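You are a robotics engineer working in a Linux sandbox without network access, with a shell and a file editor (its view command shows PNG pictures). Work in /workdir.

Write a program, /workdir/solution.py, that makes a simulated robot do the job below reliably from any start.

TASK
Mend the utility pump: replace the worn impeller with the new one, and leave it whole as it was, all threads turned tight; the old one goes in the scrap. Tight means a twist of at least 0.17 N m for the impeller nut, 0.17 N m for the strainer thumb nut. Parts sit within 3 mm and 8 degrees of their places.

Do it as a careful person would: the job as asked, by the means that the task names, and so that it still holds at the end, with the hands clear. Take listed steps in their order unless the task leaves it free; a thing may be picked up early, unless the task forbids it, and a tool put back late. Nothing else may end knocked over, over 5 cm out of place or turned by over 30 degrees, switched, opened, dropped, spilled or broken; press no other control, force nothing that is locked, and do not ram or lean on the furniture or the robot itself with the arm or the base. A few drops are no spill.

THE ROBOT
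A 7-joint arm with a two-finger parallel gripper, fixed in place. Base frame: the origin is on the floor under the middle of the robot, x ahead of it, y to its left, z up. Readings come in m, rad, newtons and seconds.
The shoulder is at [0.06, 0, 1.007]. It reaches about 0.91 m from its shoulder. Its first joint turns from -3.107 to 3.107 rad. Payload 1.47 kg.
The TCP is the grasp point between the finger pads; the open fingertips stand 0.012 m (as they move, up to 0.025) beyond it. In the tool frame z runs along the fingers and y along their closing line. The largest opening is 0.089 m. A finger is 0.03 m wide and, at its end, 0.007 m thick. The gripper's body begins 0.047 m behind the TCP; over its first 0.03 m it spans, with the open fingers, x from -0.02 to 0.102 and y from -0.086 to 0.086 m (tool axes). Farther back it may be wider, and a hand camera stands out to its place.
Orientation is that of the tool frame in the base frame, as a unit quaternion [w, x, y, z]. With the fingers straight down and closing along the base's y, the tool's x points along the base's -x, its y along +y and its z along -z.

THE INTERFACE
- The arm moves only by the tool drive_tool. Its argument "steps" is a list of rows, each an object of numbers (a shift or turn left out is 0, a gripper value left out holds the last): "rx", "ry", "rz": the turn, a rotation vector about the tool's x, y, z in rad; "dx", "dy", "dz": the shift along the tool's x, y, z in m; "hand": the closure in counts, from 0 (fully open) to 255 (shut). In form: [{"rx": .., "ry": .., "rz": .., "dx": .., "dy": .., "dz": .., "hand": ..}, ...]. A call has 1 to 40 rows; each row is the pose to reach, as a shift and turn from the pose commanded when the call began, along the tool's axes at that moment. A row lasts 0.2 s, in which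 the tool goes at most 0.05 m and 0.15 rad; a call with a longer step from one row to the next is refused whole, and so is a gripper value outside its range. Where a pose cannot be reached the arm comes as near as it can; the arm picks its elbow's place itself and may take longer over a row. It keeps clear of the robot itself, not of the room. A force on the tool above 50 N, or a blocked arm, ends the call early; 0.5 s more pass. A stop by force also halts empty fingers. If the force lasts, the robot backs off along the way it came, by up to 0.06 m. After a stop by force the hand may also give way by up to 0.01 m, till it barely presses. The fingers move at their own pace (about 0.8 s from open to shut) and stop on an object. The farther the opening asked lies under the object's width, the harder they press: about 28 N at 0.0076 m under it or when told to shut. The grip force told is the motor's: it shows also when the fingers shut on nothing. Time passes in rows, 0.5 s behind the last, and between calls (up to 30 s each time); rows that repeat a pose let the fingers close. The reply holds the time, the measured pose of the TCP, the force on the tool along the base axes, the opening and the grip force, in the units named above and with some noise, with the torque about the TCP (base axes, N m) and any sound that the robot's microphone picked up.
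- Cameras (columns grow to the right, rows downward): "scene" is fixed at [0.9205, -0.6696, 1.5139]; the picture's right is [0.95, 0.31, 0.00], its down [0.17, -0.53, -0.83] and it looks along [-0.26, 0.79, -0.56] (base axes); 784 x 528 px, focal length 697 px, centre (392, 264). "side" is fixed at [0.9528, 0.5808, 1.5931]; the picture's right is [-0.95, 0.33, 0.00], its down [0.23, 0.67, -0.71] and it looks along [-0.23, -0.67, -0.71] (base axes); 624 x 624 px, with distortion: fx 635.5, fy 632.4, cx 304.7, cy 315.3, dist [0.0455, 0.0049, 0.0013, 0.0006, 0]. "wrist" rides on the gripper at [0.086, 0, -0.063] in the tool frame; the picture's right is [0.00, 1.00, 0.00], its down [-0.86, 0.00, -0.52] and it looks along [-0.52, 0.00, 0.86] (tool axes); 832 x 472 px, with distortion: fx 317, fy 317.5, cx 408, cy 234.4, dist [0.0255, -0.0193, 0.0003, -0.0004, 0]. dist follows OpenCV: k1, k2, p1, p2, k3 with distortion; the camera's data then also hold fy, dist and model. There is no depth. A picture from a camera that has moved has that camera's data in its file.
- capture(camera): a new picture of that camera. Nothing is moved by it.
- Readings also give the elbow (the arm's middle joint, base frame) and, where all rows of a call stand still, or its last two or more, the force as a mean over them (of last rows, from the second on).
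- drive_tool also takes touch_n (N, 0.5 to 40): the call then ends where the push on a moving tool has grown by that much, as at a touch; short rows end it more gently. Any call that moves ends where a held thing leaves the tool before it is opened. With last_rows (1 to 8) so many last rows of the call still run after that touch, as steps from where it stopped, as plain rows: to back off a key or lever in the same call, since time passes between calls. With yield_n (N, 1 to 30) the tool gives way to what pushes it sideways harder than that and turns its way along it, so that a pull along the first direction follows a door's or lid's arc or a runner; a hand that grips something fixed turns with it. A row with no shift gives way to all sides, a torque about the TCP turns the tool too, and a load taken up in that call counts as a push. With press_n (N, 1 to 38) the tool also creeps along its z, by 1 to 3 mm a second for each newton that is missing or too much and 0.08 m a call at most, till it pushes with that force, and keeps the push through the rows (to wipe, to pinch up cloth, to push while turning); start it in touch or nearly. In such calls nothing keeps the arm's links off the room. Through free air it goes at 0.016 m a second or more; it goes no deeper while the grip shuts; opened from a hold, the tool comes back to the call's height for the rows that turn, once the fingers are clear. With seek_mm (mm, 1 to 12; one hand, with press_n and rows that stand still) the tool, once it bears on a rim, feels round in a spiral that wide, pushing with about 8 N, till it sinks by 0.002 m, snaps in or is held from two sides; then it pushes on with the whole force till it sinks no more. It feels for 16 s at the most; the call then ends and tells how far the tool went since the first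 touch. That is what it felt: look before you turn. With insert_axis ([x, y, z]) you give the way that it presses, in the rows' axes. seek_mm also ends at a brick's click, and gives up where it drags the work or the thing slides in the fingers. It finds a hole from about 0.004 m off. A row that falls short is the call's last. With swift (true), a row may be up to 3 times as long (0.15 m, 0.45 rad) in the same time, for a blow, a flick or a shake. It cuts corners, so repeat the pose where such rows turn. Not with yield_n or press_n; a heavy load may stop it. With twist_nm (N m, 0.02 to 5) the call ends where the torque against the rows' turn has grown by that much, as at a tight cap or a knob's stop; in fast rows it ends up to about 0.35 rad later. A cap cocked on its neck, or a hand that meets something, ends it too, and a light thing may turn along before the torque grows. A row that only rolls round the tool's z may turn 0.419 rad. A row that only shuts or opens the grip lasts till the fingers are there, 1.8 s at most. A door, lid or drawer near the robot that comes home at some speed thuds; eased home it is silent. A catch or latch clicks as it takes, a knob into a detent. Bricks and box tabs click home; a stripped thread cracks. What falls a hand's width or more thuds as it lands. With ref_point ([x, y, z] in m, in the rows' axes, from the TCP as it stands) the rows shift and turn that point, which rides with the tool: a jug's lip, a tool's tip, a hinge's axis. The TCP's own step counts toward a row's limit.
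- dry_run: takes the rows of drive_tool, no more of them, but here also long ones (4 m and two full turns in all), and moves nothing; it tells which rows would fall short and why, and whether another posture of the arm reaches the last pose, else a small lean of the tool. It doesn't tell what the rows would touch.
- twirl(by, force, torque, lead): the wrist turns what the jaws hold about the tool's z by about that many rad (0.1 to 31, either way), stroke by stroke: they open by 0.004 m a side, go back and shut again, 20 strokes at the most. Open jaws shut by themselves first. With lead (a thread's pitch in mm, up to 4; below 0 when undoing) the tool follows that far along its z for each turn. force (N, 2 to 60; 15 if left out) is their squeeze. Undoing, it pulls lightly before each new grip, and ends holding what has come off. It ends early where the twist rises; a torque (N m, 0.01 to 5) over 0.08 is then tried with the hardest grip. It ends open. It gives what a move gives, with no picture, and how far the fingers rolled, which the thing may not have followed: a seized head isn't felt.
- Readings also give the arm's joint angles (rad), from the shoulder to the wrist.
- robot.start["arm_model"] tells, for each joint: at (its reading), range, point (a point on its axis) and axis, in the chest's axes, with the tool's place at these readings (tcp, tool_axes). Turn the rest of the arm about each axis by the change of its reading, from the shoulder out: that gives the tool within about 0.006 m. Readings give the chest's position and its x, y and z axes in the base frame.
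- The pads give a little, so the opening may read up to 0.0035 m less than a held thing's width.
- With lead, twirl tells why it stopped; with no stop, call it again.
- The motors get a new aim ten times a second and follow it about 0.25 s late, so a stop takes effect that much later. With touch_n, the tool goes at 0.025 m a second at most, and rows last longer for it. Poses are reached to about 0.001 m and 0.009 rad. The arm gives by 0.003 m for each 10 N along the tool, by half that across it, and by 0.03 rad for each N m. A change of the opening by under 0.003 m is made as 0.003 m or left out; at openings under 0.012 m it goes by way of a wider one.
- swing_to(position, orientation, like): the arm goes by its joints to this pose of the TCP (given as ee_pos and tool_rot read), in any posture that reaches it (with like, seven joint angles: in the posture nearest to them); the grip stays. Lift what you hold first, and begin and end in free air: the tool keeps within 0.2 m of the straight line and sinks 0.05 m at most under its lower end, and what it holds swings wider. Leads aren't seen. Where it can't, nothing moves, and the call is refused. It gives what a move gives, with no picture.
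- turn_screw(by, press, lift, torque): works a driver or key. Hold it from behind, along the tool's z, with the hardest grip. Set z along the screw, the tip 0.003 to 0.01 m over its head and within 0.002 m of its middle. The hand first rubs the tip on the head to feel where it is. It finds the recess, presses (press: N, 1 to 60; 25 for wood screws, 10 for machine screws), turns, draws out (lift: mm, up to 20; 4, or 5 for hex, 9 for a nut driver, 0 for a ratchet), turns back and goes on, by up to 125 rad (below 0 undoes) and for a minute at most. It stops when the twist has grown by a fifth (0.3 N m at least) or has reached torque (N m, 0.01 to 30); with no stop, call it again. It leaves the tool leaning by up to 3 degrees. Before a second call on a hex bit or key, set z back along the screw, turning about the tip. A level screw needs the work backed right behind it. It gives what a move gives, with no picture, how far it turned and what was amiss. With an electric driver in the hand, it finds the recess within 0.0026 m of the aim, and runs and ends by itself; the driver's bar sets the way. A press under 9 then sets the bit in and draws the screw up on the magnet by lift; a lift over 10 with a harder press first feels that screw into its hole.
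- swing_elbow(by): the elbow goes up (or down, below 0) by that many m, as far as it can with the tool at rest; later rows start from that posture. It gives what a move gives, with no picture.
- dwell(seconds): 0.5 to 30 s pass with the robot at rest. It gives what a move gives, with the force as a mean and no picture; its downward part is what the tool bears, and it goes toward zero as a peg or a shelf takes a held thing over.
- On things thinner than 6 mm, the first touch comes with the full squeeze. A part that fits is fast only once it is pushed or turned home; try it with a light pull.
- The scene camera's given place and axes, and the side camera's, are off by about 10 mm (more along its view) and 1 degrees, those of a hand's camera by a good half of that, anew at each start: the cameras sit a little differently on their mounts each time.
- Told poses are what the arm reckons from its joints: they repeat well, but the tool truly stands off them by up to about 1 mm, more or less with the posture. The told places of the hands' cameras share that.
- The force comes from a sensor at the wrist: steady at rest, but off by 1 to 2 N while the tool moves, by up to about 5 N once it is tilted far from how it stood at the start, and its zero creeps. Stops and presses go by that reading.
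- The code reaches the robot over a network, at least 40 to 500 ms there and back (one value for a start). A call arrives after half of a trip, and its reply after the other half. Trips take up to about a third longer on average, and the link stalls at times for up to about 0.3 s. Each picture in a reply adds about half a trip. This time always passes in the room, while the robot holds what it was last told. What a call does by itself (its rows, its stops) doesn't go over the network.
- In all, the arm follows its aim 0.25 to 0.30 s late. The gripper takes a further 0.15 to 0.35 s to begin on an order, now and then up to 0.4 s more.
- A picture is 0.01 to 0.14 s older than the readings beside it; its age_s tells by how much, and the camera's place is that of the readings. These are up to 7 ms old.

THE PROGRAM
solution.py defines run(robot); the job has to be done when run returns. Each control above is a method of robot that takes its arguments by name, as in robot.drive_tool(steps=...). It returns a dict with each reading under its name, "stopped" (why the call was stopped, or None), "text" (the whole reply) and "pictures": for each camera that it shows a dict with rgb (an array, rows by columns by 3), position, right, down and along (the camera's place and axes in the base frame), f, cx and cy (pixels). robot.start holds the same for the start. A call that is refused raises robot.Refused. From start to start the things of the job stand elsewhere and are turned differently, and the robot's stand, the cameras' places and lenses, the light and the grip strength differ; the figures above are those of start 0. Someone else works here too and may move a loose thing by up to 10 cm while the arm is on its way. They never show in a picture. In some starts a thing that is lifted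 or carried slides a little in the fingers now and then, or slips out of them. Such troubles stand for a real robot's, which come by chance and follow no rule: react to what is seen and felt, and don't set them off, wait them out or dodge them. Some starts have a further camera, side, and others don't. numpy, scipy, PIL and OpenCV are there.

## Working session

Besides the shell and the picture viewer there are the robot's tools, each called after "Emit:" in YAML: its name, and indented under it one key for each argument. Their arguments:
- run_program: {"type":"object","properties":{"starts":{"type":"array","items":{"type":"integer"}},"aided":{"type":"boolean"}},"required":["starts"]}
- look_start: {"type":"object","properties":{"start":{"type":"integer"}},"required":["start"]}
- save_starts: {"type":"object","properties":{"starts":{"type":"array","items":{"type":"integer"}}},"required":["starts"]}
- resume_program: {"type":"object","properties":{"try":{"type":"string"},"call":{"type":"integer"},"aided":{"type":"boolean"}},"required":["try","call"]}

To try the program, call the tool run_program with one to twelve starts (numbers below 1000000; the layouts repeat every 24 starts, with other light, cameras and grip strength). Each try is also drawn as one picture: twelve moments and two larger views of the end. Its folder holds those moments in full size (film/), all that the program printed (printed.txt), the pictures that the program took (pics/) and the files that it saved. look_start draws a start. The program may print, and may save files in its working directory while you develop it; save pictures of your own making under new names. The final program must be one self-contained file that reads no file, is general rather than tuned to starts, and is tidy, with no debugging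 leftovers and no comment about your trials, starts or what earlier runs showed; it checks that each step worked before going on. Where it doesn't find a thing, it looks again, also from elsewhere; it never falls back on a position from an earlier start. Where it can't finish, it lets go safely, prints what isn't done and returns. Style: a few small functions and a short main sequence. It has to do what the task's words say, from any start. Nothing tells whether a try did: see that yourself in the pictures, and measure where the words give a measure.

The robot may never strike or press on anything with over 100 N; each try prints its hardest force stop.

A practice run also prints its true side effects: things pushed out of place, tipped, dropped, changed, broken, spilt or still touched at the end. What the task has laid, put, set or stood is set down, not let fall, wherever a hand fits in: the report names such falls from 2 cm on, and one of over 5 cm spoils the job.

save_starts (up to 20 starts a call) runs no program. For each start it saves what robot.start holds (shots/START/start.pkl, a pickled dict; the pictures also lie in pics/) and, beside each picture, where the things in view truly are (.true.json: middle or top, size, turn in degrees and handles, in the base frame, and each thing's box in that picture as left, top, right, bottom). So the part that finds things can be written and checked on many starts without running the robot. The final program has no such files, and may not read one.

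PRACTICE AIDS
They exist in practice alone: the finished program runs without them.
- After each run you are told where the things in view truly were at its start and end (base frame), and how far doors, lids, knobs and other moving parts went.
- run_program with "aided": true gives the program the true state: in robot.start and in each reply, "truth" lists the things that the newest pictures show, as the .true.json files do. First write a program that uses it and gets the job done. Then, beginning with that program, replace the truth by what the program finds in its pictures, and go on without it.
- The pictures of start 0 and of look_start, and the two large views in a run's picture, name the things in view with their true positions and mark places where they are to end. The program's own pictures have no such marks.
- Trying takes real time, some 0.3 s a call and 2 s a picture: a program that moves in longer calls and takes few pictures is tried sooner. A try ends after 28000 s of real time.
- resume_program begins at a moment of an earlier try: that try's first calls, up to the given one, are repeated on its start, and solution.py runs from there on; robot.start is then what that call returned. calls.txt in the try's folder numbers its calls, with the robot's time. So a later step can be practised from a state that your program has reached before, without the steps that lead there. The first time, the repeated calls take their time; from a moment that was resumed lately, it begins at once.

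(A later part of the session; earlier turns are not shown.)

View /tmp/a.png

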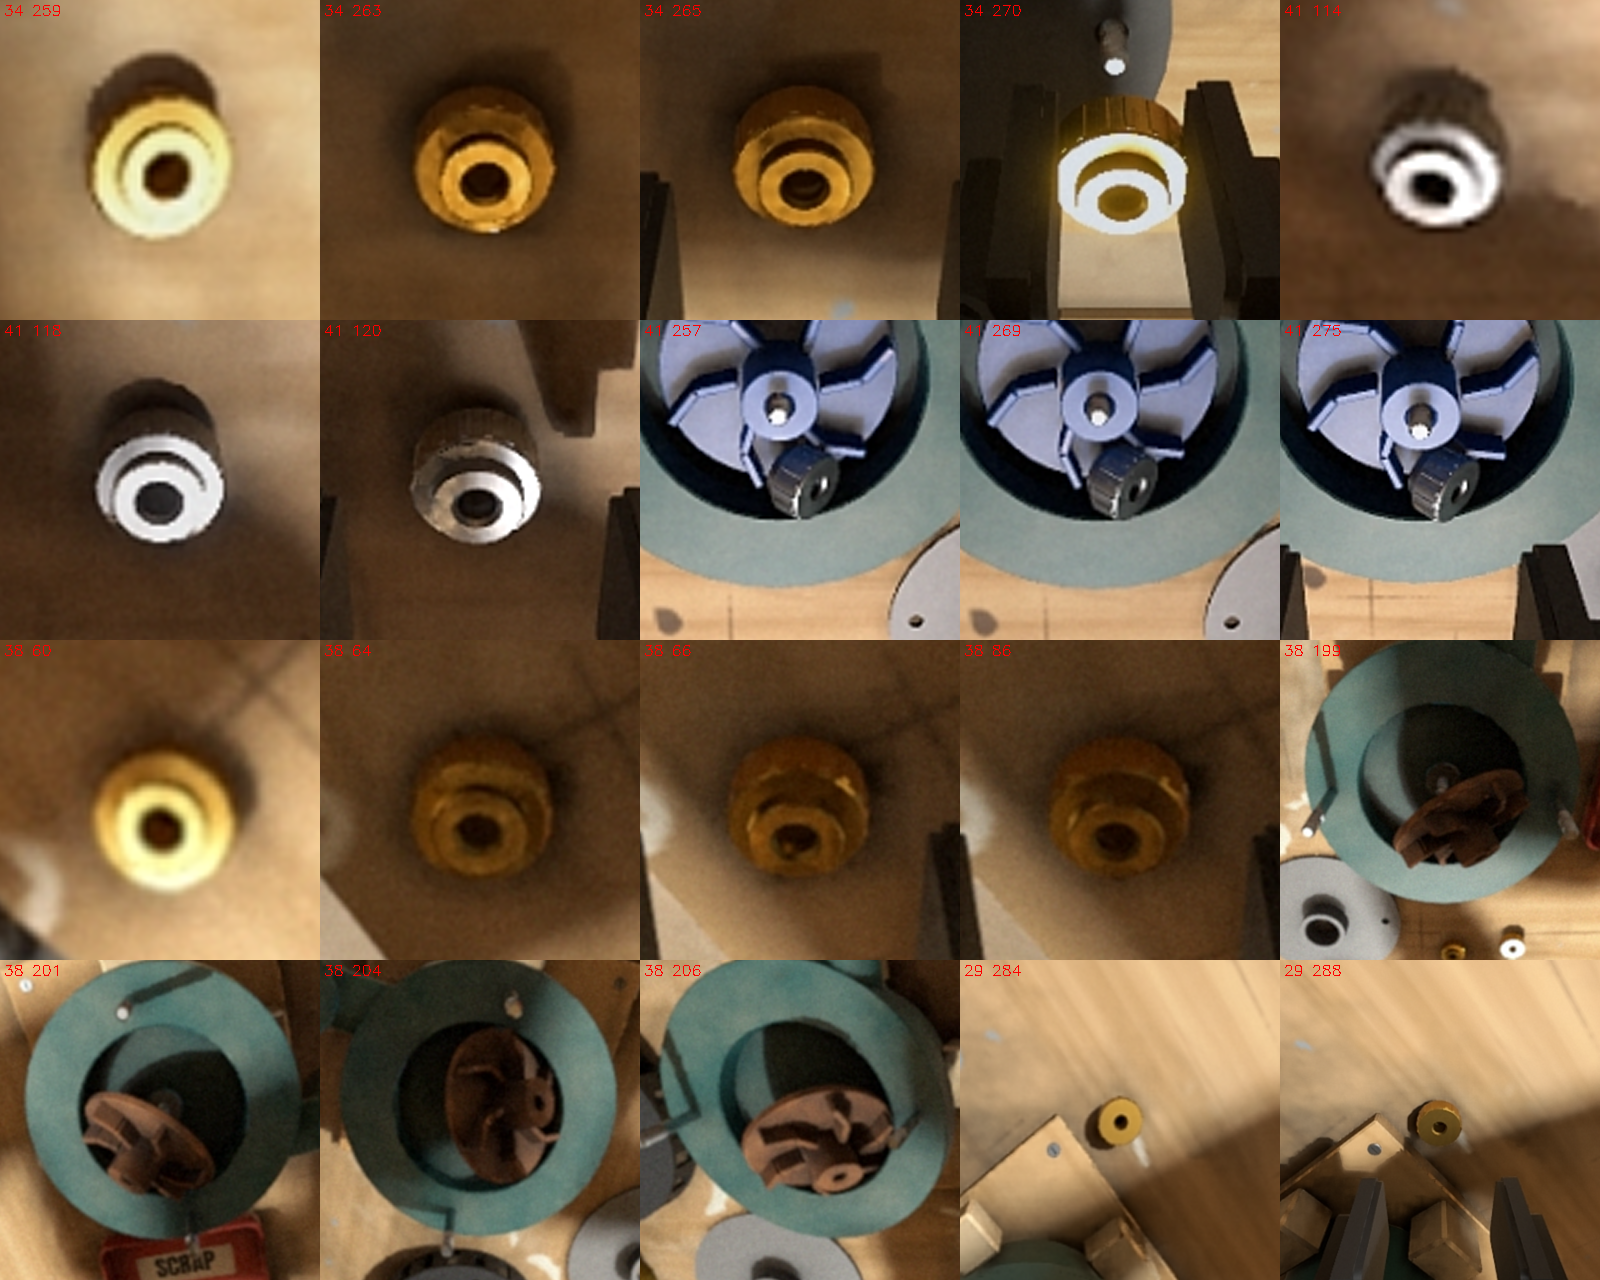

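```bash
cd /workdir; wc -l dev/main.py dev/hook.py; sed -n 1,420p dev/main.py
```

```text
  858 dev/main.py
   60 dev/hook.py
  918 total
"""Mends the utility pump: strips it, scraps the worn impeller, fits the new one and builds it up again.

Parts are found by fitting their edges to pictures from the wrist camera, which is first calibrated on the pump.
A pose is x, y, z, yaw and a small lean about the base's x and y. A part's origin is the middle of its underside.
The pump's own frame has x to the right along its two studs, y away from the robot and z up from the bench.
"""
from contextlib import suppress
from dataclasses import dataclass, field

import cv2
import numpy as np
from scipy.optimize import least_squares
from scipy.spatial.transform import Rotation

UP = np.array([0.0, 0.0, 1.0])
SHOULDER = np.array([0.06, 0.0, 1.007])
WIDE_OPEN = 0.089
USUAL_BENCH_HEIGHT = 0.74   # only aims the first looks; the true height is felt
PUMP_HEIGHT = 0.181
CLEAR_HEIGHT = 0.2          # whatever moves sideways stays this high over the bench
TOUCH_GIVE = 0.001          # how far a touch presses on before it stops
STUD_OFFSET = 0.056
THREAD_LENGTH = 0.006
THREAD_PITCH = 0.001
TIGHT = 0.25                # N m, with a margin over the 0.17 asked for
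TRAY_SIZE = np.array([0.122, 0.132])
TRAY_HEIGHT, TRAY_FLOOR = 0.022, 0.004
BENCH_CORNER = (-0.29, -0.255)  # nothing is set down to the left or in front of this, in the pump's frame
WRIST_RANGE = 2.6
EDGE_FLOOR = 0.015          # colour gradients weaker than this are grain
FAIR_FIT, GOOD_FIT = 0.4, 0.5   # agreement needed where a part is expected, and elsewhere
ATTEMPTS = 8
VIEWPOINTS = ((0, 0, 0), (0, 0.08, 1.3), (0, 0.08, -1.3), (-0.13, 0.08, 0), (0.13, 0.08, 0), (0, 0.04, 2.6))


class Unfinished(Exception):
    """The job cannot go on."""


class Slipped(Exception):
    """The part is no longer between the fingers."""


# ---------------------------------------------------------------- geometry

def wrap(angle, period=2 * np.pi):
    return (angle + period / 2) % period - period / 2


def heading(angle):
    return np.stack([np.cos(angle), np.sin(angle), 0 * angle], -1)


def at_height(point, z):
    return np.array([point[0], point[1], z])


def apart(a, b):
    """The level distance between points."""
    return np.linalg.norm(a[..., :2] - b[..., :2], axis=-1)


def azimuth(point):
    return np.arctan2(point[1] - SHOULDER[1], point[0] - SHOULDER[0])


def make_pose(position, yaw=0.0):
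    return np.array([*position, yaw, 0.0, 0.0])


def turn_of(pose):
    return (Rotation.from_rotvec([pose[4], pose[5], 0]) * Rotation.from_rotvec(pose[3] * UP)).as_matrix()


def on_pose(pose, points):
    return np.asarray(points) @ turn_of(pose).T + pose[:3]


def floor_plan(centre, reach, cell):
    """A level square grid of points around the centre."""
    steps = cell * np.arange(-np.ceil(reach / cell), np.ceil(reach / cell) + 1)
    x, y = np.meshgrid(steps, steps)
    return np.stack([x, y, 0 * x], -1) + centre[:3]


def peaks(grid, votes, count, spacing):
    votes = votes.copy()
    for _ in range(count):
        if np.isfinite(votes.max()):
            best = grid[np.unravel_index(votes.argmax(), votes.shape)]
            yield best
            votes[apart(grid, best) < spacing] = -np.inf


def fingertip(width):
    """How far the fingertips stand beyond the TCP at this opening."""
    return np.interp(width, [0.022, 0.035, 0.05, 0.07, 0.089], [0.025, 0.0245, 0.0226, 0.0187, 0.012])


# ---------------------------------------------------------------- the parts

def ring(radius, z, x=0.0, wall=0):
    """Edge samples (point, tangent, wall normal); the foot of a wall shows only where it faces the camera."""
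    out = heading(np.linspace(0, 2 * np.pi, int(np.clip(4000 * radius, 24, 90)), endpoint=False))
    return np.hstack([radius * out + [x, 0, z], np.cross(UP, out), wall * out])


def ridge(corners, half_width, z, count, yaw=0.0):
    """Edge samples on both sides of a raised strip that runs through the corners."""
    turn = turn_of(make_pose((0, 0, 0), yaw))[:, :2]
    rows = []
    for start, end in zip(corners, corners[1:]):
        along = turn @ np.subtract(end, start) / np.hypot(*np.subtract(end, start))
        for point in np.linspace(start, end, count + 2)[1:-1] @ turn.T + z * UP:
            rows += [[*(point + side * np.cross(UP, along)), *along, 0, 0, 0] for side in (-half_width, half_width)]
    return np.array(rows)


def at_studs(radius, z):
    return np.vstack([ring(radius, z, x) for x in (-STUD_OFFSET, STUD_OFFSET)])


@dataclass(eq=False)
class Kind:
    rings: list             # edges that look the same at every yaw
    marks: list = ()        # edges that tell the yaw
    period: float = 0.0     # the turn after which the marks repeat
    hold: float = 0.0       # the TCP's height over the underside when it is gripped
    width: float = 0.0      # what the opening reads then
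    squeeze: float = 0.02   # how far under that width the fingers are sent
    threaded: bool = False

    def __post_init__(self):
        self.rings, self.edges = np.vstack(self.rings), np.vstack([*self.rings, *self.marks])
        self.radius, self.height = np.hypot(*self.edges[:, :2].T).max(), self.edges[:, 2].max()
        self.opening = self.width + 0.018


HANDLE = ridge([(0, -0.026), (0, 0.026)], 0.0069, 0.047, 12)
VANES = [ridge([(0.0065, 0.013), (0.0087, 0.0225), (0.0029, 0.034)], 0.0016, 0.014, 5, k * np.pi / 3) for k in range(6)]

THUMB_NUT = Kind([ring(0.0117, 0.014), ring(0.0033, 0.014), ring(0.0111, 0.0034, wall=1)],
                 hold=0.027, width=0.0221, threaded=True)
IMPELLER_NUT = Kind([ring(0.0108, 0.014), ring(0.0034, 0.014), ring(0.0105, 0.0039, wall=1)],
                    hold=0.027, width=0.0203, threaded=True)
STRAINER = Kind([ring(0.07, 0.031)], [at_studs(0.0036, 0.031), HANDLE], np.pi, hold=0.058, width=0.0141)
SLEEVE = Kind([ring(0.0292, 0.024), ring(0.0218, 0.022), ring(0.0293, 0, wall=1), ring(0.0218, 0.002, wall=-1)],
              hold=0.026, width=0.0568, squeeze=0.005)
PLATE = Kind([ring(0.07, 0.004), ring(0.0207, 0.022), ring(0.0158, 0.022)], [at_studs(0.0036, 0.004)], np.pi,
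             hold=0.03, width=0.0387)
IMPELLER = Kind([ring(0.036, 0.0037), ring(0.0109, 0.026), ring(0.0034, 0.026)], VANES, np.pi / 3,
                hold=0.0415, width=0.021)
WHOLE_PUMP = Kind([ring(0.07, 0.165)], [at_studs(0.0119, 0.179), at_studs(0.0033, 0.179)], np.pi)

# What covers the impeller, from the outside in, with each part's seat in the pump's frame.
COVERS = [("left thumb nut", THUMB_NUT, (-STUD_OFFSET, 0, 0.165)),
          ("right thumb nut", THUMB_NUT, (STUD_OFFSET, 0, 0.165)),
          ("strainer foot", STRAINER, (0, 0, 0.134)),
          ("filter sleeve", SLEEVE, (0, 0, 0.134)),
          ("suction plate", PLATE, (0, 0, 0.13)),
          ("impeller nut", IMPELLER_NUT, (0, 0, 0.14))]
IMPELLER_SEAT = (0, 0, 0.114)

# Round stand-ins (x, y, top, radius) in the pump's frame: the pump, its outlet, its cradle and the chart behind it.
FIXTURES = np.array([(0, 0, PUMP_HEIGHT, 0.072), (0.03, 0.1, 0.14, 0.03), (0, 0, 0.01, 0.115),
                     *((x, 0.18, 0.27, 0.09) for x in np.arange(0.03, 0.55, 0.08))])


@dataclass(eq=False)
class Part:
    name: str
    kind: Kind
    seat: np.ndarray
    pose: np.ndarray            # where it was last seen, or left
    spot: np.ndarray = None     # the place on the bench that is kept free for it

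    @property
    def seated(self):
        return apart(self.pose, self.seat) < 0.003 and abs(self.pose[2] - self.seat[2]) < 0.01


# ---------------------------------------------------------------- pictures

def camera_axes(picture):
    return np.array([picture[axis] for axis in ("right", "down", "along")], float).T


def sample(image, pixels):
    pixels = np.asarray(pixels, np.float32)
    return cv2.remap(image, pixels[..., 0], pixels[..., 1], cv2.INTER_LINEAR, borderMode=cv2.BORDER_REPLICATE)


def edge_tensor(tones):
    """Per pixel: the double-angle direction of the colour gradient, and its energy."""
    red, green, blue = cv2.split(cv2.GaussianBlur(tones, (0, 0), 1.0))
    channels = cv2.merge([(red + 2 * green + blue) / 4, 1.5 * (red - green), 1.5 * (blue - green)])
    gx, gy = (cv2.Sobel(channels, -1, *order, scale=1 / 8) for order in ((1, 0), (0, 1)))
    xx, yy, xy = ((a * b).sum(2) for a, b in ((gx, gx), (gy, gy), (gx, gy)))
    return cv2.merge([xx - yy, 2 * xy, xx + yy])


class View:
    """A picture with its camera; mount corrects the camera's told place and axes."""

    def __init__(self, picture, mount=np.zeros(6), hand=None):
        self.picture, self.hand = picture, hand
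        self.tones = np.log(picture["rgb"].astype(np.float32) + 10)
        self.edges = edge_tensor(self.tones)
        self.set_mount(mount)

    def set_mount(self, mount):
        told = camera_axes(self.picture)
        self.eye = self.picture["position"] + told @ mount[:3]
        self.axes = told @ Rotation.from_rotvec(mount[3:]).as_matrix()

    def project(self, points):
        x, y, depth = np.moveaxis((points - self.eye) @ self.axes, -1, 0)
        x, y = (np.clip(value / np.maximum(depth, 1e-3), -1.6, 1.6) for value in (x, y))
        k1, k2, p1, p2, k3 = self.picture.get("dist", np.zeros(5))
        r2 = x * x + y * y
        gain = 1 + r2 * (k1 + r2 * (k2 + r2 * k3))
        x, y = x * gain + 2 * p1 * x * y + p2 * (r2 + 2 * x * x), y * gain + 2 * p2 * x * y + p1 * (r2 + 2 * y * y)
        f = self.picture["f"]
        return np.stack([f * x + self.picture["cx"], self.picture.get("fy", f) * y + self.picture["cy"]], -1)

    def shows(self, points):
        """Which points lie in the picture and not behind a finger."""
        pixels = self.project(points)
        shown = ((pixels > 4) & (pixels < np.array(self.tones.shape[1::-1]) - 5)).all(-1)
        if self.hand:
            tcp, axes, width = self.hand
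            eye, ray = (self.eye - tcp) @ axes, (points - self.eye) @ axes
            for x in (0.016, 0.0, -0.016):
                share = np.clip((x - eye[0]) / np.minimum(ray[..., 0], -1e-6), 0, 1)
                px, py, pz = np.moveaxis(eye + share[..., None] * ray, -1, 0)
                behind, aside = fingertip(width) + 0.002 - pz, np.abs(py) - width / 2
                shown &= ~((abs(px) < 0.017) & (behind > 0) & (aside > -0.001) & (aside < 0.009 + 0.4 * behind))
        return shown

    def colour(self, name, points):
        """Which points of a grid show in this colour. Wood and greys differ only in warmth, paints also in tint."""
        red, green, blue = cv2.split(sample(cv2.GaussianBlur(self.tones, (0, 0), 1.0), self.project(points)))
        warmth = 0.55 * (red - green) - 0.83 * (blue - green)
        tint = 0.83 * (red - green) + 0.55 * (blue - green)
        tests = {"red": tint > 0.25,
                 "teal": (tint < -0.08) & (abs(warmth) < 0.3),
                 "black": (green < np.median(self.tones[..., 1])) & (abs(warmth) < 0.35) & (abs(tint) < 0.12),
                 "wood": (warmth > 0.15) & (warmth < 0.85) & (abs(tint) < 0.15)}
        return (tests[name] & self.shows(points)).astype(np.float32)


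# ---------------------------------------------------------------- fitting edges

def placed(view, edges, pose):
    """The edge samples that show at this pose: their points, their pixels and their normals in the picture."""
    turn, points = turn_of(pose), on_pose(pose, edges[:, :3])
    sight = (view.eye - points) / np.linalg.norm(view.eye - points, axis=1, keepdims=True)
    keep = view.shows(points) & ((edges[:, 6:] @ turn.T * sight).sum(1) >= 0.15 * edges[:, 6:].any(1))
    pixels = view.project(points[keep])
    tangents = view.project(points[keep] + 1e-4 * edges[keep, 3:6] @ turn.T) - pixels
    normals = tangents[:, ::-1] * [1, -1] / (np.linalg.norm(tangents, axis=1, keepdims=True) + 1e-9)
    return edges[keep, :3], pixels, normals


def match(view, edges, pose, span):
    """For each sample, the nearest clear edge within span pixels: points, pixels, normals and weights."""
    points, pixels, normals = placed(view, edges, pose)
    if not len(points):
        return points, pixels, normals, np.zeros(0)
    offsets = np.arange(-span - 0.5, span + 0.6, 0.5)
    cos2, sin2, energy = cv2.split(sample(view.edges, pixels[:, None] + offsets[:, None] * normals[:, None]))
    nx, ny = normals[:, :1], normals[:, 1:]
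    aligned = cos2 * (nx * nx - ny * ny) + sin2 * 2 * nx * ny
    clarity = np.maximum(aligned / (energy + EDGE_FLOOR ** 2), 0)[:, 1:-1]
    size = np.sqrt(np.maximum(energy + aligned, 0))
    before, here, after = size[:, :-2], size[:, 1:-1], size[:, 2:]
    merit = ((here > before) & (here >= after)) * np.sqrt(here) * clarity * np.exp(-(offsets[1:-1] / span) ** 2)
    best = np.arange(len(points)), merit.argmax(1)
    shift = offsets[1:-1][best[1]] + 0.25 * (after - before)[best] / np.maximum((2 * here - before - after)[best], 1e-9)
    return points, pixels + np.clip(shift, -span, span)[:, None] * normals, normals, (merit[best] > 0) * clarity[best]


def misfit(view, pose, matches):
    points, pixels, normals, weights = matches
    return weights * ((view.project(on_pose(pose, points)) - pixels) * normals).sum(1)


def agreement(view, edges, pose):
    """The share of the visible edges that the picture bears out."""
    matches = match(view, edges, pose, 2)
    weights = matches[3]
    off = misfit(view, pose, matches) / np.maximum(weights, 1e-6)
    return (weights * np.exp(-(off / 1.5) ** 2)).sum() / max(len(weights), 0.4 * len(edges))


def settle(residuals, start):
    """Robust least squares; the numbers are scaled so that 1 is a likely size for each."""
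    return least_squares(lambda x: np.append(residuals(x), x), start, loss="soft_l1", f_scale=0.5, max_nfev=25).x


def refine(view, edges, pose, slack, spans=(4, 3, 2)):
    """Moves the pose onto the picture's edges; slack is how far each of its numbers may be off."""
    ways = np.diag(slack)[np.flatnonzero(slack)]
    step = np.zeros(len(ways))
    for span in spans:
        matches = match(view, edges, pose + step @ ways, span)
        step = settle(lambda x: misfit(view, pose + x @ ways, matches), step)
    return pose + step @ ways


def ring_votes(view, rings, centre, reach):
    """A grid around the centre, and how well the rings fit the picture at each of its points."""
    cell = max(np.linalg.norm(view.eye - centre[:3]) / view.picture["f"], reach / 250)
    half = int(np.hypot(*rings[:, :2].T).max() / cell) + 2
    grid = floor_plan(centre, reach + half * cell, cell)
    rings = rings[rings[:, 6:] @ (view.eye - centre[:3]) >= 0]
    votes, seen = np.zeros((2, *grid.shape[:2]), np.float32)
    for z in np.unique(rings[:, 2]):
        tensor = edge_tensor(sample(view.tones, view.project(grid + z * UP)))
        shown = view.shows(grid + z * UP).astype(np.float32)
        kernels = np.zeros((3, 2 * half + 1, 2 * half + 1), np.float32)
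        x, y, _, tx, ty = rings[rings[:, 2] == z, :5].T
        cells = np.rint(y / cell).astype(int) + half, np.rint(x / cell).astype(int) + half
        for kernel, value in zip(kernels, (ty * ty - tx * tx, -2 * tx * ty, 1)):
            np.add.at(kernel, cells, value)
        scale = shown / (tensor[..., 2] + (1.5 * EDGE_FLOOR) ** 2)
        votes += sum(cv2.filter2D(tensor[..., k] * scale, -1, kernels[k]) for k in (0, 1))
        seen += cv2.filter2D(shown, -1, kernels[2])
    inner = slice(half, -half), slice(half, -half)
    return grid[inner], (votes / np.maximum(seen, 0.6 * len(rings)))[inner]


def fit_kind(view, kind, pose, height_slack=0.0):
    """Centres a part's model on the picture and turns it to match: the agreement and the pose."""
    pose = refine(view, kind.rings, pose, [0.003, 0.003, height_slack, 0, 0, 0])
    if kind.period:
        turned = [pose + make_pose((0, 0, 0), turn) for turn in np.arange(-kind.period / 2, kind.period / 2, 0.025)]
        pose = max(turned, key=lambda pose: agreement(view, kind.edges[len(kind.rings):], pose))
        pose = refine(view, kind.edges, pose, [0.003, 0.003, height_slack, 0.03, 0, 0])
    return agreement(view, kind.edges, pose), pose


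def find(view, kind, near, reach, others=()):
    """The pose of such a part at the height of near and within reach of it, or None; others are known things."""
    grid, votes = ring_votes(view, kind.rings, near, reach)
    for other in others:
        votes[apart(grid, other.pose) < other.kind.radius] = -np.inf
    fits = [fit_kind(view, kind, make_pose(point, near[3])) for point in peaks(grid, votes, 4, 0.006)]
    score, pose = max(fits, key=lambda fit: fit[0], default=(0, near))
    return pose if score > (FAIR_FIT if apart(pose, near) < 0.003 else GOOD_FIT) else None


def find_pump(view, near, reach):
    """The pose of the whole pump, at whatever height it shows, or None."""
    rim, best = STRAINER.rings, []
    for z in near[2] + np.arange(-0.04, 0.041, 0.005):
        grid, votes = ring_votes(view, rim, at_height(near, z + PUMP_HEIGHT - STRAINER.height), reach)
        best.append((votes.max(), *at_height(next(peaks(grid, votes, 1, reach)), z)))
    fits = [fit_kind(view, WHOLE_PUMP, make_pose(point, near[3]), 0.01) for _, *point in sorted(best)[-3:]]
    score, pose = max(fits, key=lambda fit: fit[0])
    return pose if score > FAIR_FIT else None


def find_held(view, kind, expected):
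    """Where the part sits between the fingers; the expected pose if the picture doesn't tell."""
    slack = [0.002, 0.002, 0.001, 0.03 * bool(kind.period), 0.01, 0.01]
    poses = [refine(view, kind.edges, expected + make_pose(slide * UP), slack, (8, 5, 3, 2))
             for slide in np.arange(-0.009, 0.01, 0.003)]
    scores = [agreement(view, kind.edges, pose) - 8 * np.linalg.norm((pose - expected)[:3]) for pose in poses]
    return poses[np.argmax(scores)] if max(scores) > 0.8 * FAIR_FIT else expected


def find_tray(view, near, reach):
    """The middle of the scrap tray, a rectangle that is red just inside its outline and not outside, or None."""
    grid = floor_plan(near[:3] + TRAY_HEIGHT * UP, reach, 0.002)
    red = (2 * view.colour("red", grid) - view.shows(grid)).astype(np.float32)
    patch, fits = floor_plan(np.zeros(3), 0.11, 0.002), []
    for yaw in np.arange(0, np.pi, 0.1):
        outside = (abs(patch @ turn_of(make_pose(UP, yaw)))[..., :2] - TRAY_SIZE / 2).max(-1)
        inner, outer = abs(outside + 0.01) < 0.01, abs(outside - 0.01) < 0.01
        votes = cv2.filter2D(red, -1, (inner / inner.sum() - outer / outer.sum()) / 2, borderType=cv2.BORDER_CONSTANT)
        fits.append((votes.max(), *at_height(next(peaks(grid, votes, 1, reach)), near[2])))
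    score, *middle = max(fits)
    return make_pose(middle, near[3]) if score > 0.6 else None


def pump_guesses(views):
    """Places where the fixed cameras show a black top over a teal body, the likeliest first."""
    grid = floor_plan(at_height(SHOULDER, USUAL_BENCH_HEIGHT), 0.75, 0.01)
    guesses = []
    for view in views:
        facing = np.arctan2(view.eye[1] - grid[..., 1], view.eye[0] - grid[..., 0])
        top = [view.colour("black", grid + 0.04 * heading(angle) + 0.165 * UP) for angle in np.arange(0, 6, 0.7)]
        body = [view.colour("teal", grid + radius * heading(facing + angle) + z * UP)
                for radius, z in ((0.069, 0.115), (0.05, 0.075)) for angle in (-1, -0.5, 0, 0.5, 1)]
        votes = cv2.GaussianBlur(np.mean(top, 0) * np.mean(body, 0), (0, 0), 1.0)
        votes *= abs(apart(grid, SHOULDER) - 0.52) < 0.25
        guesses += [(votes[apart(grid, point) < 0.001].max(), *point) for point in peaks(grid, votes, 2, 0.15)]
    return [np.array(point) for score, *point in sorted(guesses, reverse=True) if score > 0.03]


# ---------------------------------------------------------------- the arm

def upright(yaw):
    """The tool pointing down, with its camera on the side that yaw points to."""
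    return Rotation.from_rotvec(yaw * UP) * Rotation.from_rotvec([np.pi, 0, 0])


def lean_to_reach(point):
    """The least outward lean of the tool, as a rotation vector, that brings the point within the arm's reach."""
    lean = np.arange(0, 0.6, 0.01)
    out = apart(point, SHOULDER) - 0.076 * np.cos(lean) - 0.247 * np.sin(lean)
    up = point[2] - SHOULDER[2] + 0.247 * np.cos(lean) - 0.076 * np.sin(lean)
    return lean[np.maximum(np.hypot(out, up), 0.638).argmin()] * heading(azimuth(point) - np.pi / 2)


def wrist_yaw(yaw, point):
    """The nearest yaw that the last joint allows over this point."""
    return azimuth(point) + np.clip(wrap(yaw - azimuth(point)), -WRIST_RANGE, WRIST_RANGE)
```

```bash
cd /workdir; sed -n 420,900p dev/main.py
```

```text
class Arm:
    """The robot with its latest readings. Yaw runs on past half a turn, as the last joint does."""

    def __init__(self, robot):
        self.robot, self.mount, self.held = robot, np.zeros(6), None
        self.note(robot.start)
        camera = robot.start["pictures"]["wrist"]
        self.camera_offset = (camera["position"] - self.position) @ camera_axes(camera)

    def note(self, reply):
        w, x, y, z = reply["tool_rot"]
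        self.position, self.turn = np.array(reply["ee_pos"]), Rotation.from_quat([x, y, z, w])
        self.width = reply["grip_width"]
        side, by_joints = self.turn.apply([1, 0, 0]), azimuth(self.position) - reply["joint angles"][6]
        self.yaw = by_joints + wrap(np.arctan2(side[1], side[0]) - by_joints)
        if self.held:
            self.hold(self.held)
        return reply

    def hold(self, part):
        """Checks that the opening is that of the part; every later reading is checked too, till it is let go."""
        self.held = part if abs(self.width - part.kind.width) < 0.003 else None
        if not self.held:
            raise Slipped

    def look(self):
        picture = self.robot.capture(camera="wrist")["pictures"]["wrist"]
        picture = dict(picture, position=self.position + camera_axes(picture) @ self.camera_offset)
        return View(picture, self.mount, (self.position, self.turn.as_matrix(), self.width))

    def swing(self, point):
        """Goes over a point with the elbow up and the camera outward."""
        x, y, z, w = (Rotation.from_rotvec(lean_to_reach(point)) * upright(azimuth(point))).as_quat().tolist()
        self.note(self.robot.swing_to(position=point.tolist(), orientation=[w, x, y, z],
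                                      like=[float(azimuth(point)), 0.1, 0, 1.5, 0, 1.4, 0]))

    def drive(self, point, yaw, step, **options):
        """Goes along a straight line; returns why it was stopped, if it was."""
        start = np.array([*self.position, self.yaw, *(self.turn * upright(self.yaw).inv()).as_rotvec()])
        way = np.array([*point[:3], self.yaw if yaw is None else yaw, *lean_to_reach(point)]) - start
        count = int(max(np.linalg.norm(way[:3]) / step, (abs(way[3]) + np.linalg.norm(way[4:])) / 0.13)) + 1
        for first in range(0, count, 20):
            rows = []
            for pose in (start + way * (k + 1) / count for k in range(first, min(first + 20, count))):
                shift = self.turn.inv().apply(pose[:3] - self.position)
                turn = (self.turn.inv() * Rotation.from_rotvec(pose[4:]) * upright(pose[3])).as_rotvec()
                rows.append(dict(zip(("dx", "dy", "dz", "rx", "ry", "rz"), map(float, (*shift, *turn)))))
            stopped = self.note(self.robot.drive_tool(steps=rows, **options))["stopped"]
            if stopped:
                return stopped
        return None

    def move(self, point, yaw=None, step=0.04):
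        """Goes to a point through free air, and once more if that ends beside it."""
        for _ in range(2):
            stopped = self.drive(point, yaw, step)
            if stopped:
                raise Unfinished(f"the arm met something ({stopped})")
            if np.linalg.norm(self.position - point[:3]) < 0.003:
                break

    def feel(self, point, yaw=None):
        """Goes slowly toward the point; tells whether it touched something on the way."""
        return bool(self.drive(point, yaw, 0.04, touch_n=3.5))

    def rise(self, z):
        if self.position[2] < z - 0.005:
            self.move(at_height(self.position, z), step=0.02)

    def seek(self):
        self.note(self.robot.drive_tool(steps=[{}] * 3, press_n=8, seek_mm=3))

    def set_fingers(self, width):
        self.held = None
        if abs(width - self.width) > 0.003:
            self.note(self.robot.drive_tool(steps=[{"hand": float(np.clip(255 * (1 - width / 0.0905), 0, 255))}]))

    def twirl(self, way, **options):
        """Turns a nut on (1) or off (-1) till the wrist reports a stop; returns that report and the turns made."""
        rolled = 0.0
        for _ in range(4):
            reply = self.note(self.robot.twirl(by=31 * way, lead=1000 * THREAD_PITCH * way, force=30, **options))
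            rolled += way * reply["fingers rolled"]
            if reply["stopped"]:
                break
        return reply["stopped"] or "", rolled / (2 * np.pi)


def search(arm, near, height, yaw, spot):
    """Looks at a place from one viewpoint after another till spot finds something in the picture."""
    for aside, higher, turn in VIEWPOINTS:
        point = at_height(near, height + higher) + aside * heading(azimuth(near) + np.pi / 2)
        arm.move(point, wrist_yaw(yaw + turn, point))
        found = spot(arm.look())
        if found is not None:
            return found
    return None


# ---------------------------------------------------------------- the pump and the bench

def spot_pump(arm):
    """Finds the pump roughly: a guess from the fixed cameras, borne out by the wrist camera."""
    cameras = [name for name in arm.robot.start["pictures"] if name != "wrist"]
    for _ in range(2):
        views = [View(arm.robot.capture(camera=name)["pictures"][name]) for name in cameras]
        ahead = at_height(SHOULDER + 0.5 * heading(azimuth(arm.position)), USUAL_BENCH_HEIGHT)
        for guess in pump_guesses(views)[:3] + [ahead]:
            near, height = make_pose(guess, azimuth(guess) - np.pi / 2), guess[2] + 0.37
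            arm.swing(at_height(guess, height))
            pump = search(arm, near, height, azimuth(guess), lambda view: find_pump(view, near, 0.2))
            if pump is not None:
                return pump
    raise Unfinished("the pump is not to be seen")


def circle_pump(arm, pump):
    """Pictures of the pump from all round, each with the pose that it shows."""
    sightings = []
    for aside, height, turn in ((0, 0.27, -2.2), (0, 0.24, -1.1), (0.07, 0.27, 0), (0, 0.235, 0),
                                (-0.07, 0.27, 0), (0, 0.24, 1.1), (0, 0.27, 2.2)):
        arm.move(on_pose(pump, (aside, 0, height)), azimuth(pump) + turn)
        view = arm.look()
        sightings.append((view, find_pump(view, pump, 0.04)))
    return [(view, pose) for view, pose in sightings if pose is not None]


def feel_height(arm, pump):
    """The pump's pose with its height set right, from a touch on the strainer's handle."""
    handle = on_pose(pump, (0, 0, PUMP_HEIGHT + fingertip(0)))
    arm.rise(handle[2] + 0.04)
    arm.move(handle + 0.04 * UP, wrist_yaw(pump[3] + np.pi / 2, pump))
    arm.set_fingers(0.014)
    arm.set_fingers(0)
    if not arm.feel(handle - 0.04 * UP):
        raise Unfinished("the pump is not felt where it was seen")
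    pump = pump + make_pose((arm.position[2] + TOUCH_GIVE - handle[2]) * UP)
    arm.rise(pump[2] + CLEAR_HEIGHT + 0.03)
    return pump


def calibrate(arm, pump):
    """Solves for the pump's pose and the wrist camera's mount, so that all pictures of the pump agree."""
    sightings = circle_pump(arm, pump)
    if len(sightings) < 4:
        raise Unfinished("the pump does not show clearly")
    views, poses = zip(*sightings)
    rough = feel_height(arm, np.median(poses, 0))

    def apply(x):
        arm.mount = x[:6] * [0.005, 0.005, 0.015, 0.01, 0.01, 0.01]
        for view in views:
            view.set_mount(arm.mount)
        return rough + make_pose((0.01 * x[6], 0.01 * x[7], 0), 0.05 * x[8])

    def misfits(x):
        pose = apply(x)
        return np.concatenate([misfit(view, pose, found) for view, found in zip(views, matches)])

    x = np.zeros(9)
    for _ in range(5):
        matches = [match(view, WHOLE_PUMP.edges, pose, 2) for view, pose in zip(views, poses)]
        x = settle(misfits, x)
        poses = [apply(x)] * len(views)
    if np.median([agreement(view, WHOLE_PUMP.edges, poses[0]) for view in views]) < FAIR_FIT:
        raise Unfinished("the pictures of the pump do not agree")
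    return poses[0]


@dataclass
class Bench:
    """What is known of the work place."""
    pump: np.ndarray
    tray: np.ndarray = None
    parts: list = field(default_factory=list)
    views: list = field(default_factory=list)
    clutter: list = field(default_factory=list)

    @property
    def clear(self):
        return self.pump[2] + CLEAR_HEIGHT

    def pose(self, point):
        return make_pose(on_pose(self.pump, point), self.pump[3])

    def obstacles(self, but):
        """Round stand-ins (x, y, top, radius) for all but one part, counting the places that are kept free."""
        rows = [*np.c_[on_pose(self.pump, FIXTURES[:, :3]), FIXTURES[:, 3]], *self.clutter]
        if self.tray is not None:
            rows.append((*self.tray[:3] + TRAY_HEIGHT * UP, np.linalg.norm(TRAY_SIZE) / 2))
        for part in self.parts:
            place = part.spot if part.seated else part.pose
            if part is not but and place is not None:
                rows.append((*place[:3] + part.kind.height * UP, part.kind.radius))
        return np.array(rows)

    def free_spot(self, part):
        """The best place for a part: bare bench, in easy reach, with room for the hand."""
        radius, obstacles = part.kind.radius, self.obstacles(part)
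        plan = floor_plan(np.zeros(3), 0.35, 0.005)
        grid = on_pose(self.pump, plan)
        bare = cv2.blur(np.max([view.colour("wood", grid) for view in self.views], 0), (int(radius / 0.0025) + 3,) * 2)
        gap = (apart(grid[:, :, None], obstacles) - obstacles[:, 3]).min(-1) - radius
        reach = abs(apart(grid, SHOULDER) - 0.47)
        allowed = (gap > 0.008) & (reach < 0.19) & (apart(grid, self.pump) > 0.17)
        allowed &= (plan[..., :2] - radius > BENCH_CORNER).all(-1)
        merit = 0.4 * bare + 10 * np.minimum(gap, 0.035) + 3 * np.minimum(apart(grid, self.pump), 0.215)
        merit -= 0.3 * apart(plan, np.array([-0.2, 0])) + 2 * np.maximum(reach, 0.13)
        if not allowed.any():
            raise Unfinished(f"there is no room on the bench for the {part.name}")
        return make_pose(next(peaks(grid, np.where(allowed, merit, -np.inf), 1, radius)), self.pump[3])

    def hand_yaw(self, part, place, period):
        """Of the grips on a part that lie a period apart, the one with most room for the hand and the least turn."""
        if apart(place, self.pump) < 0.065:
            return wrist_yaw(place[3] + np.pi / 2, place)
        side = part.kind.opening / 2 + 0.004
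        hand = np.array([(0, side, -0.025, 0.016), (0, -side, -0.025, 0.016), (0, side + 0.02, 0.015, 0.02),
                         (0, -side - 0.02, 0.015, 0.02), (0, 0.055, 0.04, 0.03), (0, -0.055, 0.04, 0.03),
                         (0.075, 0, 0.04, 0.045)])
        obstacles = self.obstacles(part)

        def cost(turn):
            yaw = place[3] + np.pi / 2 + turn
            points = on_pose(make_pose(place[:3] + part.kind.hold * UP, yaw), hand[:, :3])[:, None]
            gaps = apart(points, obstacles) - hand[:, 3:] - obstacles[:, 3]
            crowding = (np.maximum(0.015 - gaps, 0) * (obstacles[:, 2] > points[..., 2])).sum()
            return crowding + 0.008 * abs(turn) + (abs(wrap(yaw - azimuth(place))) > WRIST_RANGE)

        turn = min(wrap(np.arange(0, 2 * np.pi - 0.01, period or np.pi / 12)), key=cost)
        return wrist_yaw(place[3] + np.pi / 2 + turn, place)


def locate_tray(arm, bench):
    near = bench.pose((0.2, -0.03, 0)) if bench.tray is None else bench.tray
    tray = search(arm, near, bench.clear + 0.06, azimuth(near), lambda view: find_tray(view, near, 0.35))
    if tray is None:
        raise Unfinished("the scrap tray is not to be seen")
    bench.tray = tray
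    return tray + make_pose(TRAY_FLOOR * UP)


def locate(arm, bench, part):
    """Finds a loose part: where it was, elsewhere on the bench, or on the pump."""
    others = [other for other in bench.parts if other is not part and (other.kind is part.kind or not other.seated)]
    places = [(part.pose, 0.015), (make_pose(at_height(part.pose, bench.pump[2]), part.pose[3]), 0.3),
              (part.seat + make_pose(THREAD_LENGTH * part.kind.threaded * UP), 0.001),
              (make_pose(at_height(bench.pump, part.seat[2]), part.pose[3]), 0.065)]

    def spot(view):
        poses = (find(view, part.kind, near, reach, others) for near, reach in places)
        return next((pose for pose in poses if pose is not None), None)

    arm.rise(bench.clear + 0.025)
    yaw = bench.hand_yaw(part, part.pose, part.kind.period)
    pose = search(arm, part.pose, bench.clear + 0.03 + 0.06 * (apart(part.pose, bench.pump) < 0.1), yaw, spot)
    if pose is None:
        raise Unfinished(f"the {part.name} is not to be seen")
    part.pose = pose


def is_seen(arm, bench, kind, pose):
    """Tells whether such a part shows at this pose on the pump."""
    def spot(view):
        found = find(view, kind, pose, 0.002)
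        return found if found is not None and apart(found, pose) < 0.0025 else None

    arm.rise(bench.clear + 0.03)
    return search(arm, pose, bench.clear + 0.045, pose[3] + np.pi / 2, spot) is not None


def survey(arm, pump):
    """Looks over the bench, finds the tray and the new impeller, and keeps a place free for each cover."""
    bench = Bench(pump)
    covers = [Part(name, kind, bench.pose(seat), bench.pose(seat)) for name, kind, seat in COVERS]
    worn = Part("worn impeller", IMPELLER, bench.pose(IMPELLER_SEAT), bench.pose(IMPELLER_SEAT))
    new = Part("new impeller", IMPELLER, bench.pose(IMPELLER_SEAT), bench.pose((0.15, -0.12, 0)))
    arm.set_fingers(WIDE_OPEN)
    for point in ((-0.19, 0.05, 0.33), (0.08, -0.13, 0.33)):
        arm.move(on_pose(pump, point), wrist_yaw(pump[3] + np.pi / 2, pump))
        bench.views.append(arm.look())
    locate(arm, bench, new)
    locate_tray(arm, bench)
    bench.parts = [*covers, worn, new]
    for part in sorted(covers, key=lambda part: -part.kind.radius):
        part.spot = bench.free_spot(part)
    return bench


# ---------------------------------------------------------------- handling the parts

def reach_for(arm, bench, part):
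    """Brings the open fingers down around a part, looking at a loose one on the way; False if it has moved."""
    kind, yaw = part.kind, bench.hand_yaw(part, part.pose, part.kind.period)
    arm.move(at_height(part.pose, bench.clear + 0.03), yaw)
    arm.set_fingers(kind.opening)
    for above in (0.025,) if part.seated else (0.07, 0.025):
        arm.move(part.pose[:3] + (kind.hold + above) * UP, yaw)
        pose = part.pose if part.seated else find(arm.look(), kind, part.pose, 0.015)
        if pose is None or apart(pose, part.pose) > 0.005:
            return False
        part.pose, yaw = pose, yaw + pose[3] - part.pose[3]
    return not arm.feel(part.pose[:3] + kind.hold * UP, yaw)


def lift(arm, bench, part):
    """Grips the part that the fingers stand around, unscrewing it if need be, and raises it clear of everything."""
    if part.kind.threaded and part.seated:
        arm.twirl(-1)
    else:
        arm.set_fingers(part.kind.width - part.kind.squeeze)
    arm.hold(part)
    arm.rise(bench.clear + part.kind.hold)


def set_down(arm, bench, part, choose_place):
    """Lowers the held part till something bears it at the expected height, lets go and looks where it lies."""
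    kind = part.kind
    for leeway in (0.009, 0.013, 0.022, 0.022):
        place = choose_place()
        yaw, rest = bench.hand_yaw(part, place, 0), place[:3] + kind.hold * UP
        arm.move(at_height(place, bench.clear + kind.hold), yaw)
        arm.move(rest + 0.055 * UP, yaw)
        if arm.feel(rest - 0.012 * UP, yaw) and arm.position[2] < rest[2] + leeway:
            break
        bench.clutter.append((*place[:3], kind.radius))
        arm.rise(bench.clear + kind.hold)
    else:
        raise Unfinished(f"nothing bears the {part.name} where it should")
    part.pose = make_pose(at_height(arm.position, place[2]), arm.yaw - np.pi / 2)
    arm.set_fingers(kind.opening)
    arm.rise(rest[2] + 0.07)
    seen = find(arm.look(), kind, part.pose, 0.015)
    arm.rise(bench.clear + 0.03)
    if seen is None:
        locate(arm, bench, part)
    else:
        part.pose = seen


def park(arm, bench, part):
    """Sets the held part aside on the bench."""
    set_down(arm, bench, part, lambda: bench.free_spot(part))
    part.spot = None
    return not part.seated


def scrap(arm, bench, part):
    """Sets the held part down in the scrap tray, and looks whether it lies there."""
    set_down(arm, bench, part, lambda: locate_tray(arm, bench))
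    return apart(part.pose, locate_tray(arm, bench)) < 0.035


def insert(arm, bench, part):
    """Lowers the held part into its seat, or a nut onto the start of its thread; tells whether it went in."""
    kind = part.kind
    arm.move(at_height(part.seat, bench.clear + kind.hold), wrist_yaw(part.seat[3] + np.pi / 2, part.seat))
    held = find_held(arm.look(), kind, make_pose(arm.position - kind.hold * UP, arm.yaw - np.pi / 2))
    entry = part.seat[:3] + THREAD_LENGTH * kind.threaded * UP
    goal, yaw = entry + arm.position - held[:3], arm.yaw + wrap(part.seat[3] - held[3])
    goal[2] = max(goal[2], entry[2] + fingertip(arm.width))
    arm.move(at_height(goal, arm.position[2]), yaw)
    for attempt in range(5):
        if attempt % 3 == 2:
            arm.seek()
        else:
            arm.feel(at_height(arm.position if attempt > 2 else goal, goal[2] - 0.005), yaw)
        if arm.position[2] < goal[2] + 0.003:
            return apart(arm.position, goal) < 0.005
    return False


def tighten(arm, part):
    """Runs a nut down its thread; tells whether it came tight, and only after the thread's whole length."""
    arm.move(part.seat[:3] + (THREAD_LENGTH + part.kind.hold) * UP)
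    report, turns = arm.twirl(1, torque=TIGHT)
    return "torque asked" in report and turns > THREAD_LENGTH / THREAD_PITCH - 2


def fit(arm, bench, part):
    """Puts the held part into the pump. One that doesn't go in is set aside, to be taken afresh."""
    if not insert(arm, bench, part):
        arm.rise(bench.clear + part.kind.hold)
        park(arm, bench, part)
        return False
    part.pose = part.seat
    arm.set_fingers(part.kind.opening)
    return (not part.kind.threaded or tighten(arm, part)) and is_seen(arm, bench, part.kind, part.seat)


def handle(arm, bench, put, part):
    """Takes a part from wherever it is and puts it where it belongs, afresh each time that fails."""
    for attempt in range(ATTEMPTS):
        if attempt or not part.seated:
            arm.set_fingers(WIDE_OPEN)
            locate(arm, bench, part)
        done = False
        try:
            if reach_for(arm, bench, part):
                lift(arm, bench, part)
                done = put(arm, bench, part)
        except Slipped:
            if apart(arm.position, part.pose) > 0.01 or not part.seated:
                part.pose = make_pose(at_height(arm.position, bench.pump[2]), arm.yaw - np.pi / 2)
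            arm.set_fingers(part.kind.opening)
        arm.rise(bench.clear + 0.03)
        if done:
            return
    raise Unfinished(f"the {part.name} would not go where it belongs")


def withdraw(arm, bench):
    """Sets down whatever is still held, and takes the hand well clear."""
    with suppress(Unfinished, Slipped, arm.robot.Refused):
        if arm.held:
            arm.rise(bench.clear + arm.held.kind.hold)
            park(arm, bench, arm.held)
    with suppress(Unfinished, Slipped, arm.robot.Refused):
        arm.rise(USUAL_BENCH_HEIGHT + 0.35)


def run(robot):
    arm, bench, steps = Arm(robot), None, None
    try:
        bench = survey(arm, calibrate(arm, spot_pump(arm)))
        *covers, worn, new = bench.parts
        steps = [(park, part) for part in covers] + [(scrap, worn)] + [(fit, part) for part in (new, *covers[::-1])]
        while steps:
            handle(arm, bench, *steps[0])
            steps.pop(0)
        if not is_seen(arm, bench, WHOLE_PUMP, bench.pump):
            raise Unfinished("the pump does not look whole")
        print("The pump is mended and the worn impeller is in the scrap tray.")
    except (Unfinished, robot.Refused) as trouble:
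        left = "the whole job" if steps is None else ", ".join(f"{put.__name__} the {part.name}" for put, part in steps)
        print(f"Stopped, because {trouble}. Not done: {left or 'the last check'}.")
    withdraw(arm, bench)
```

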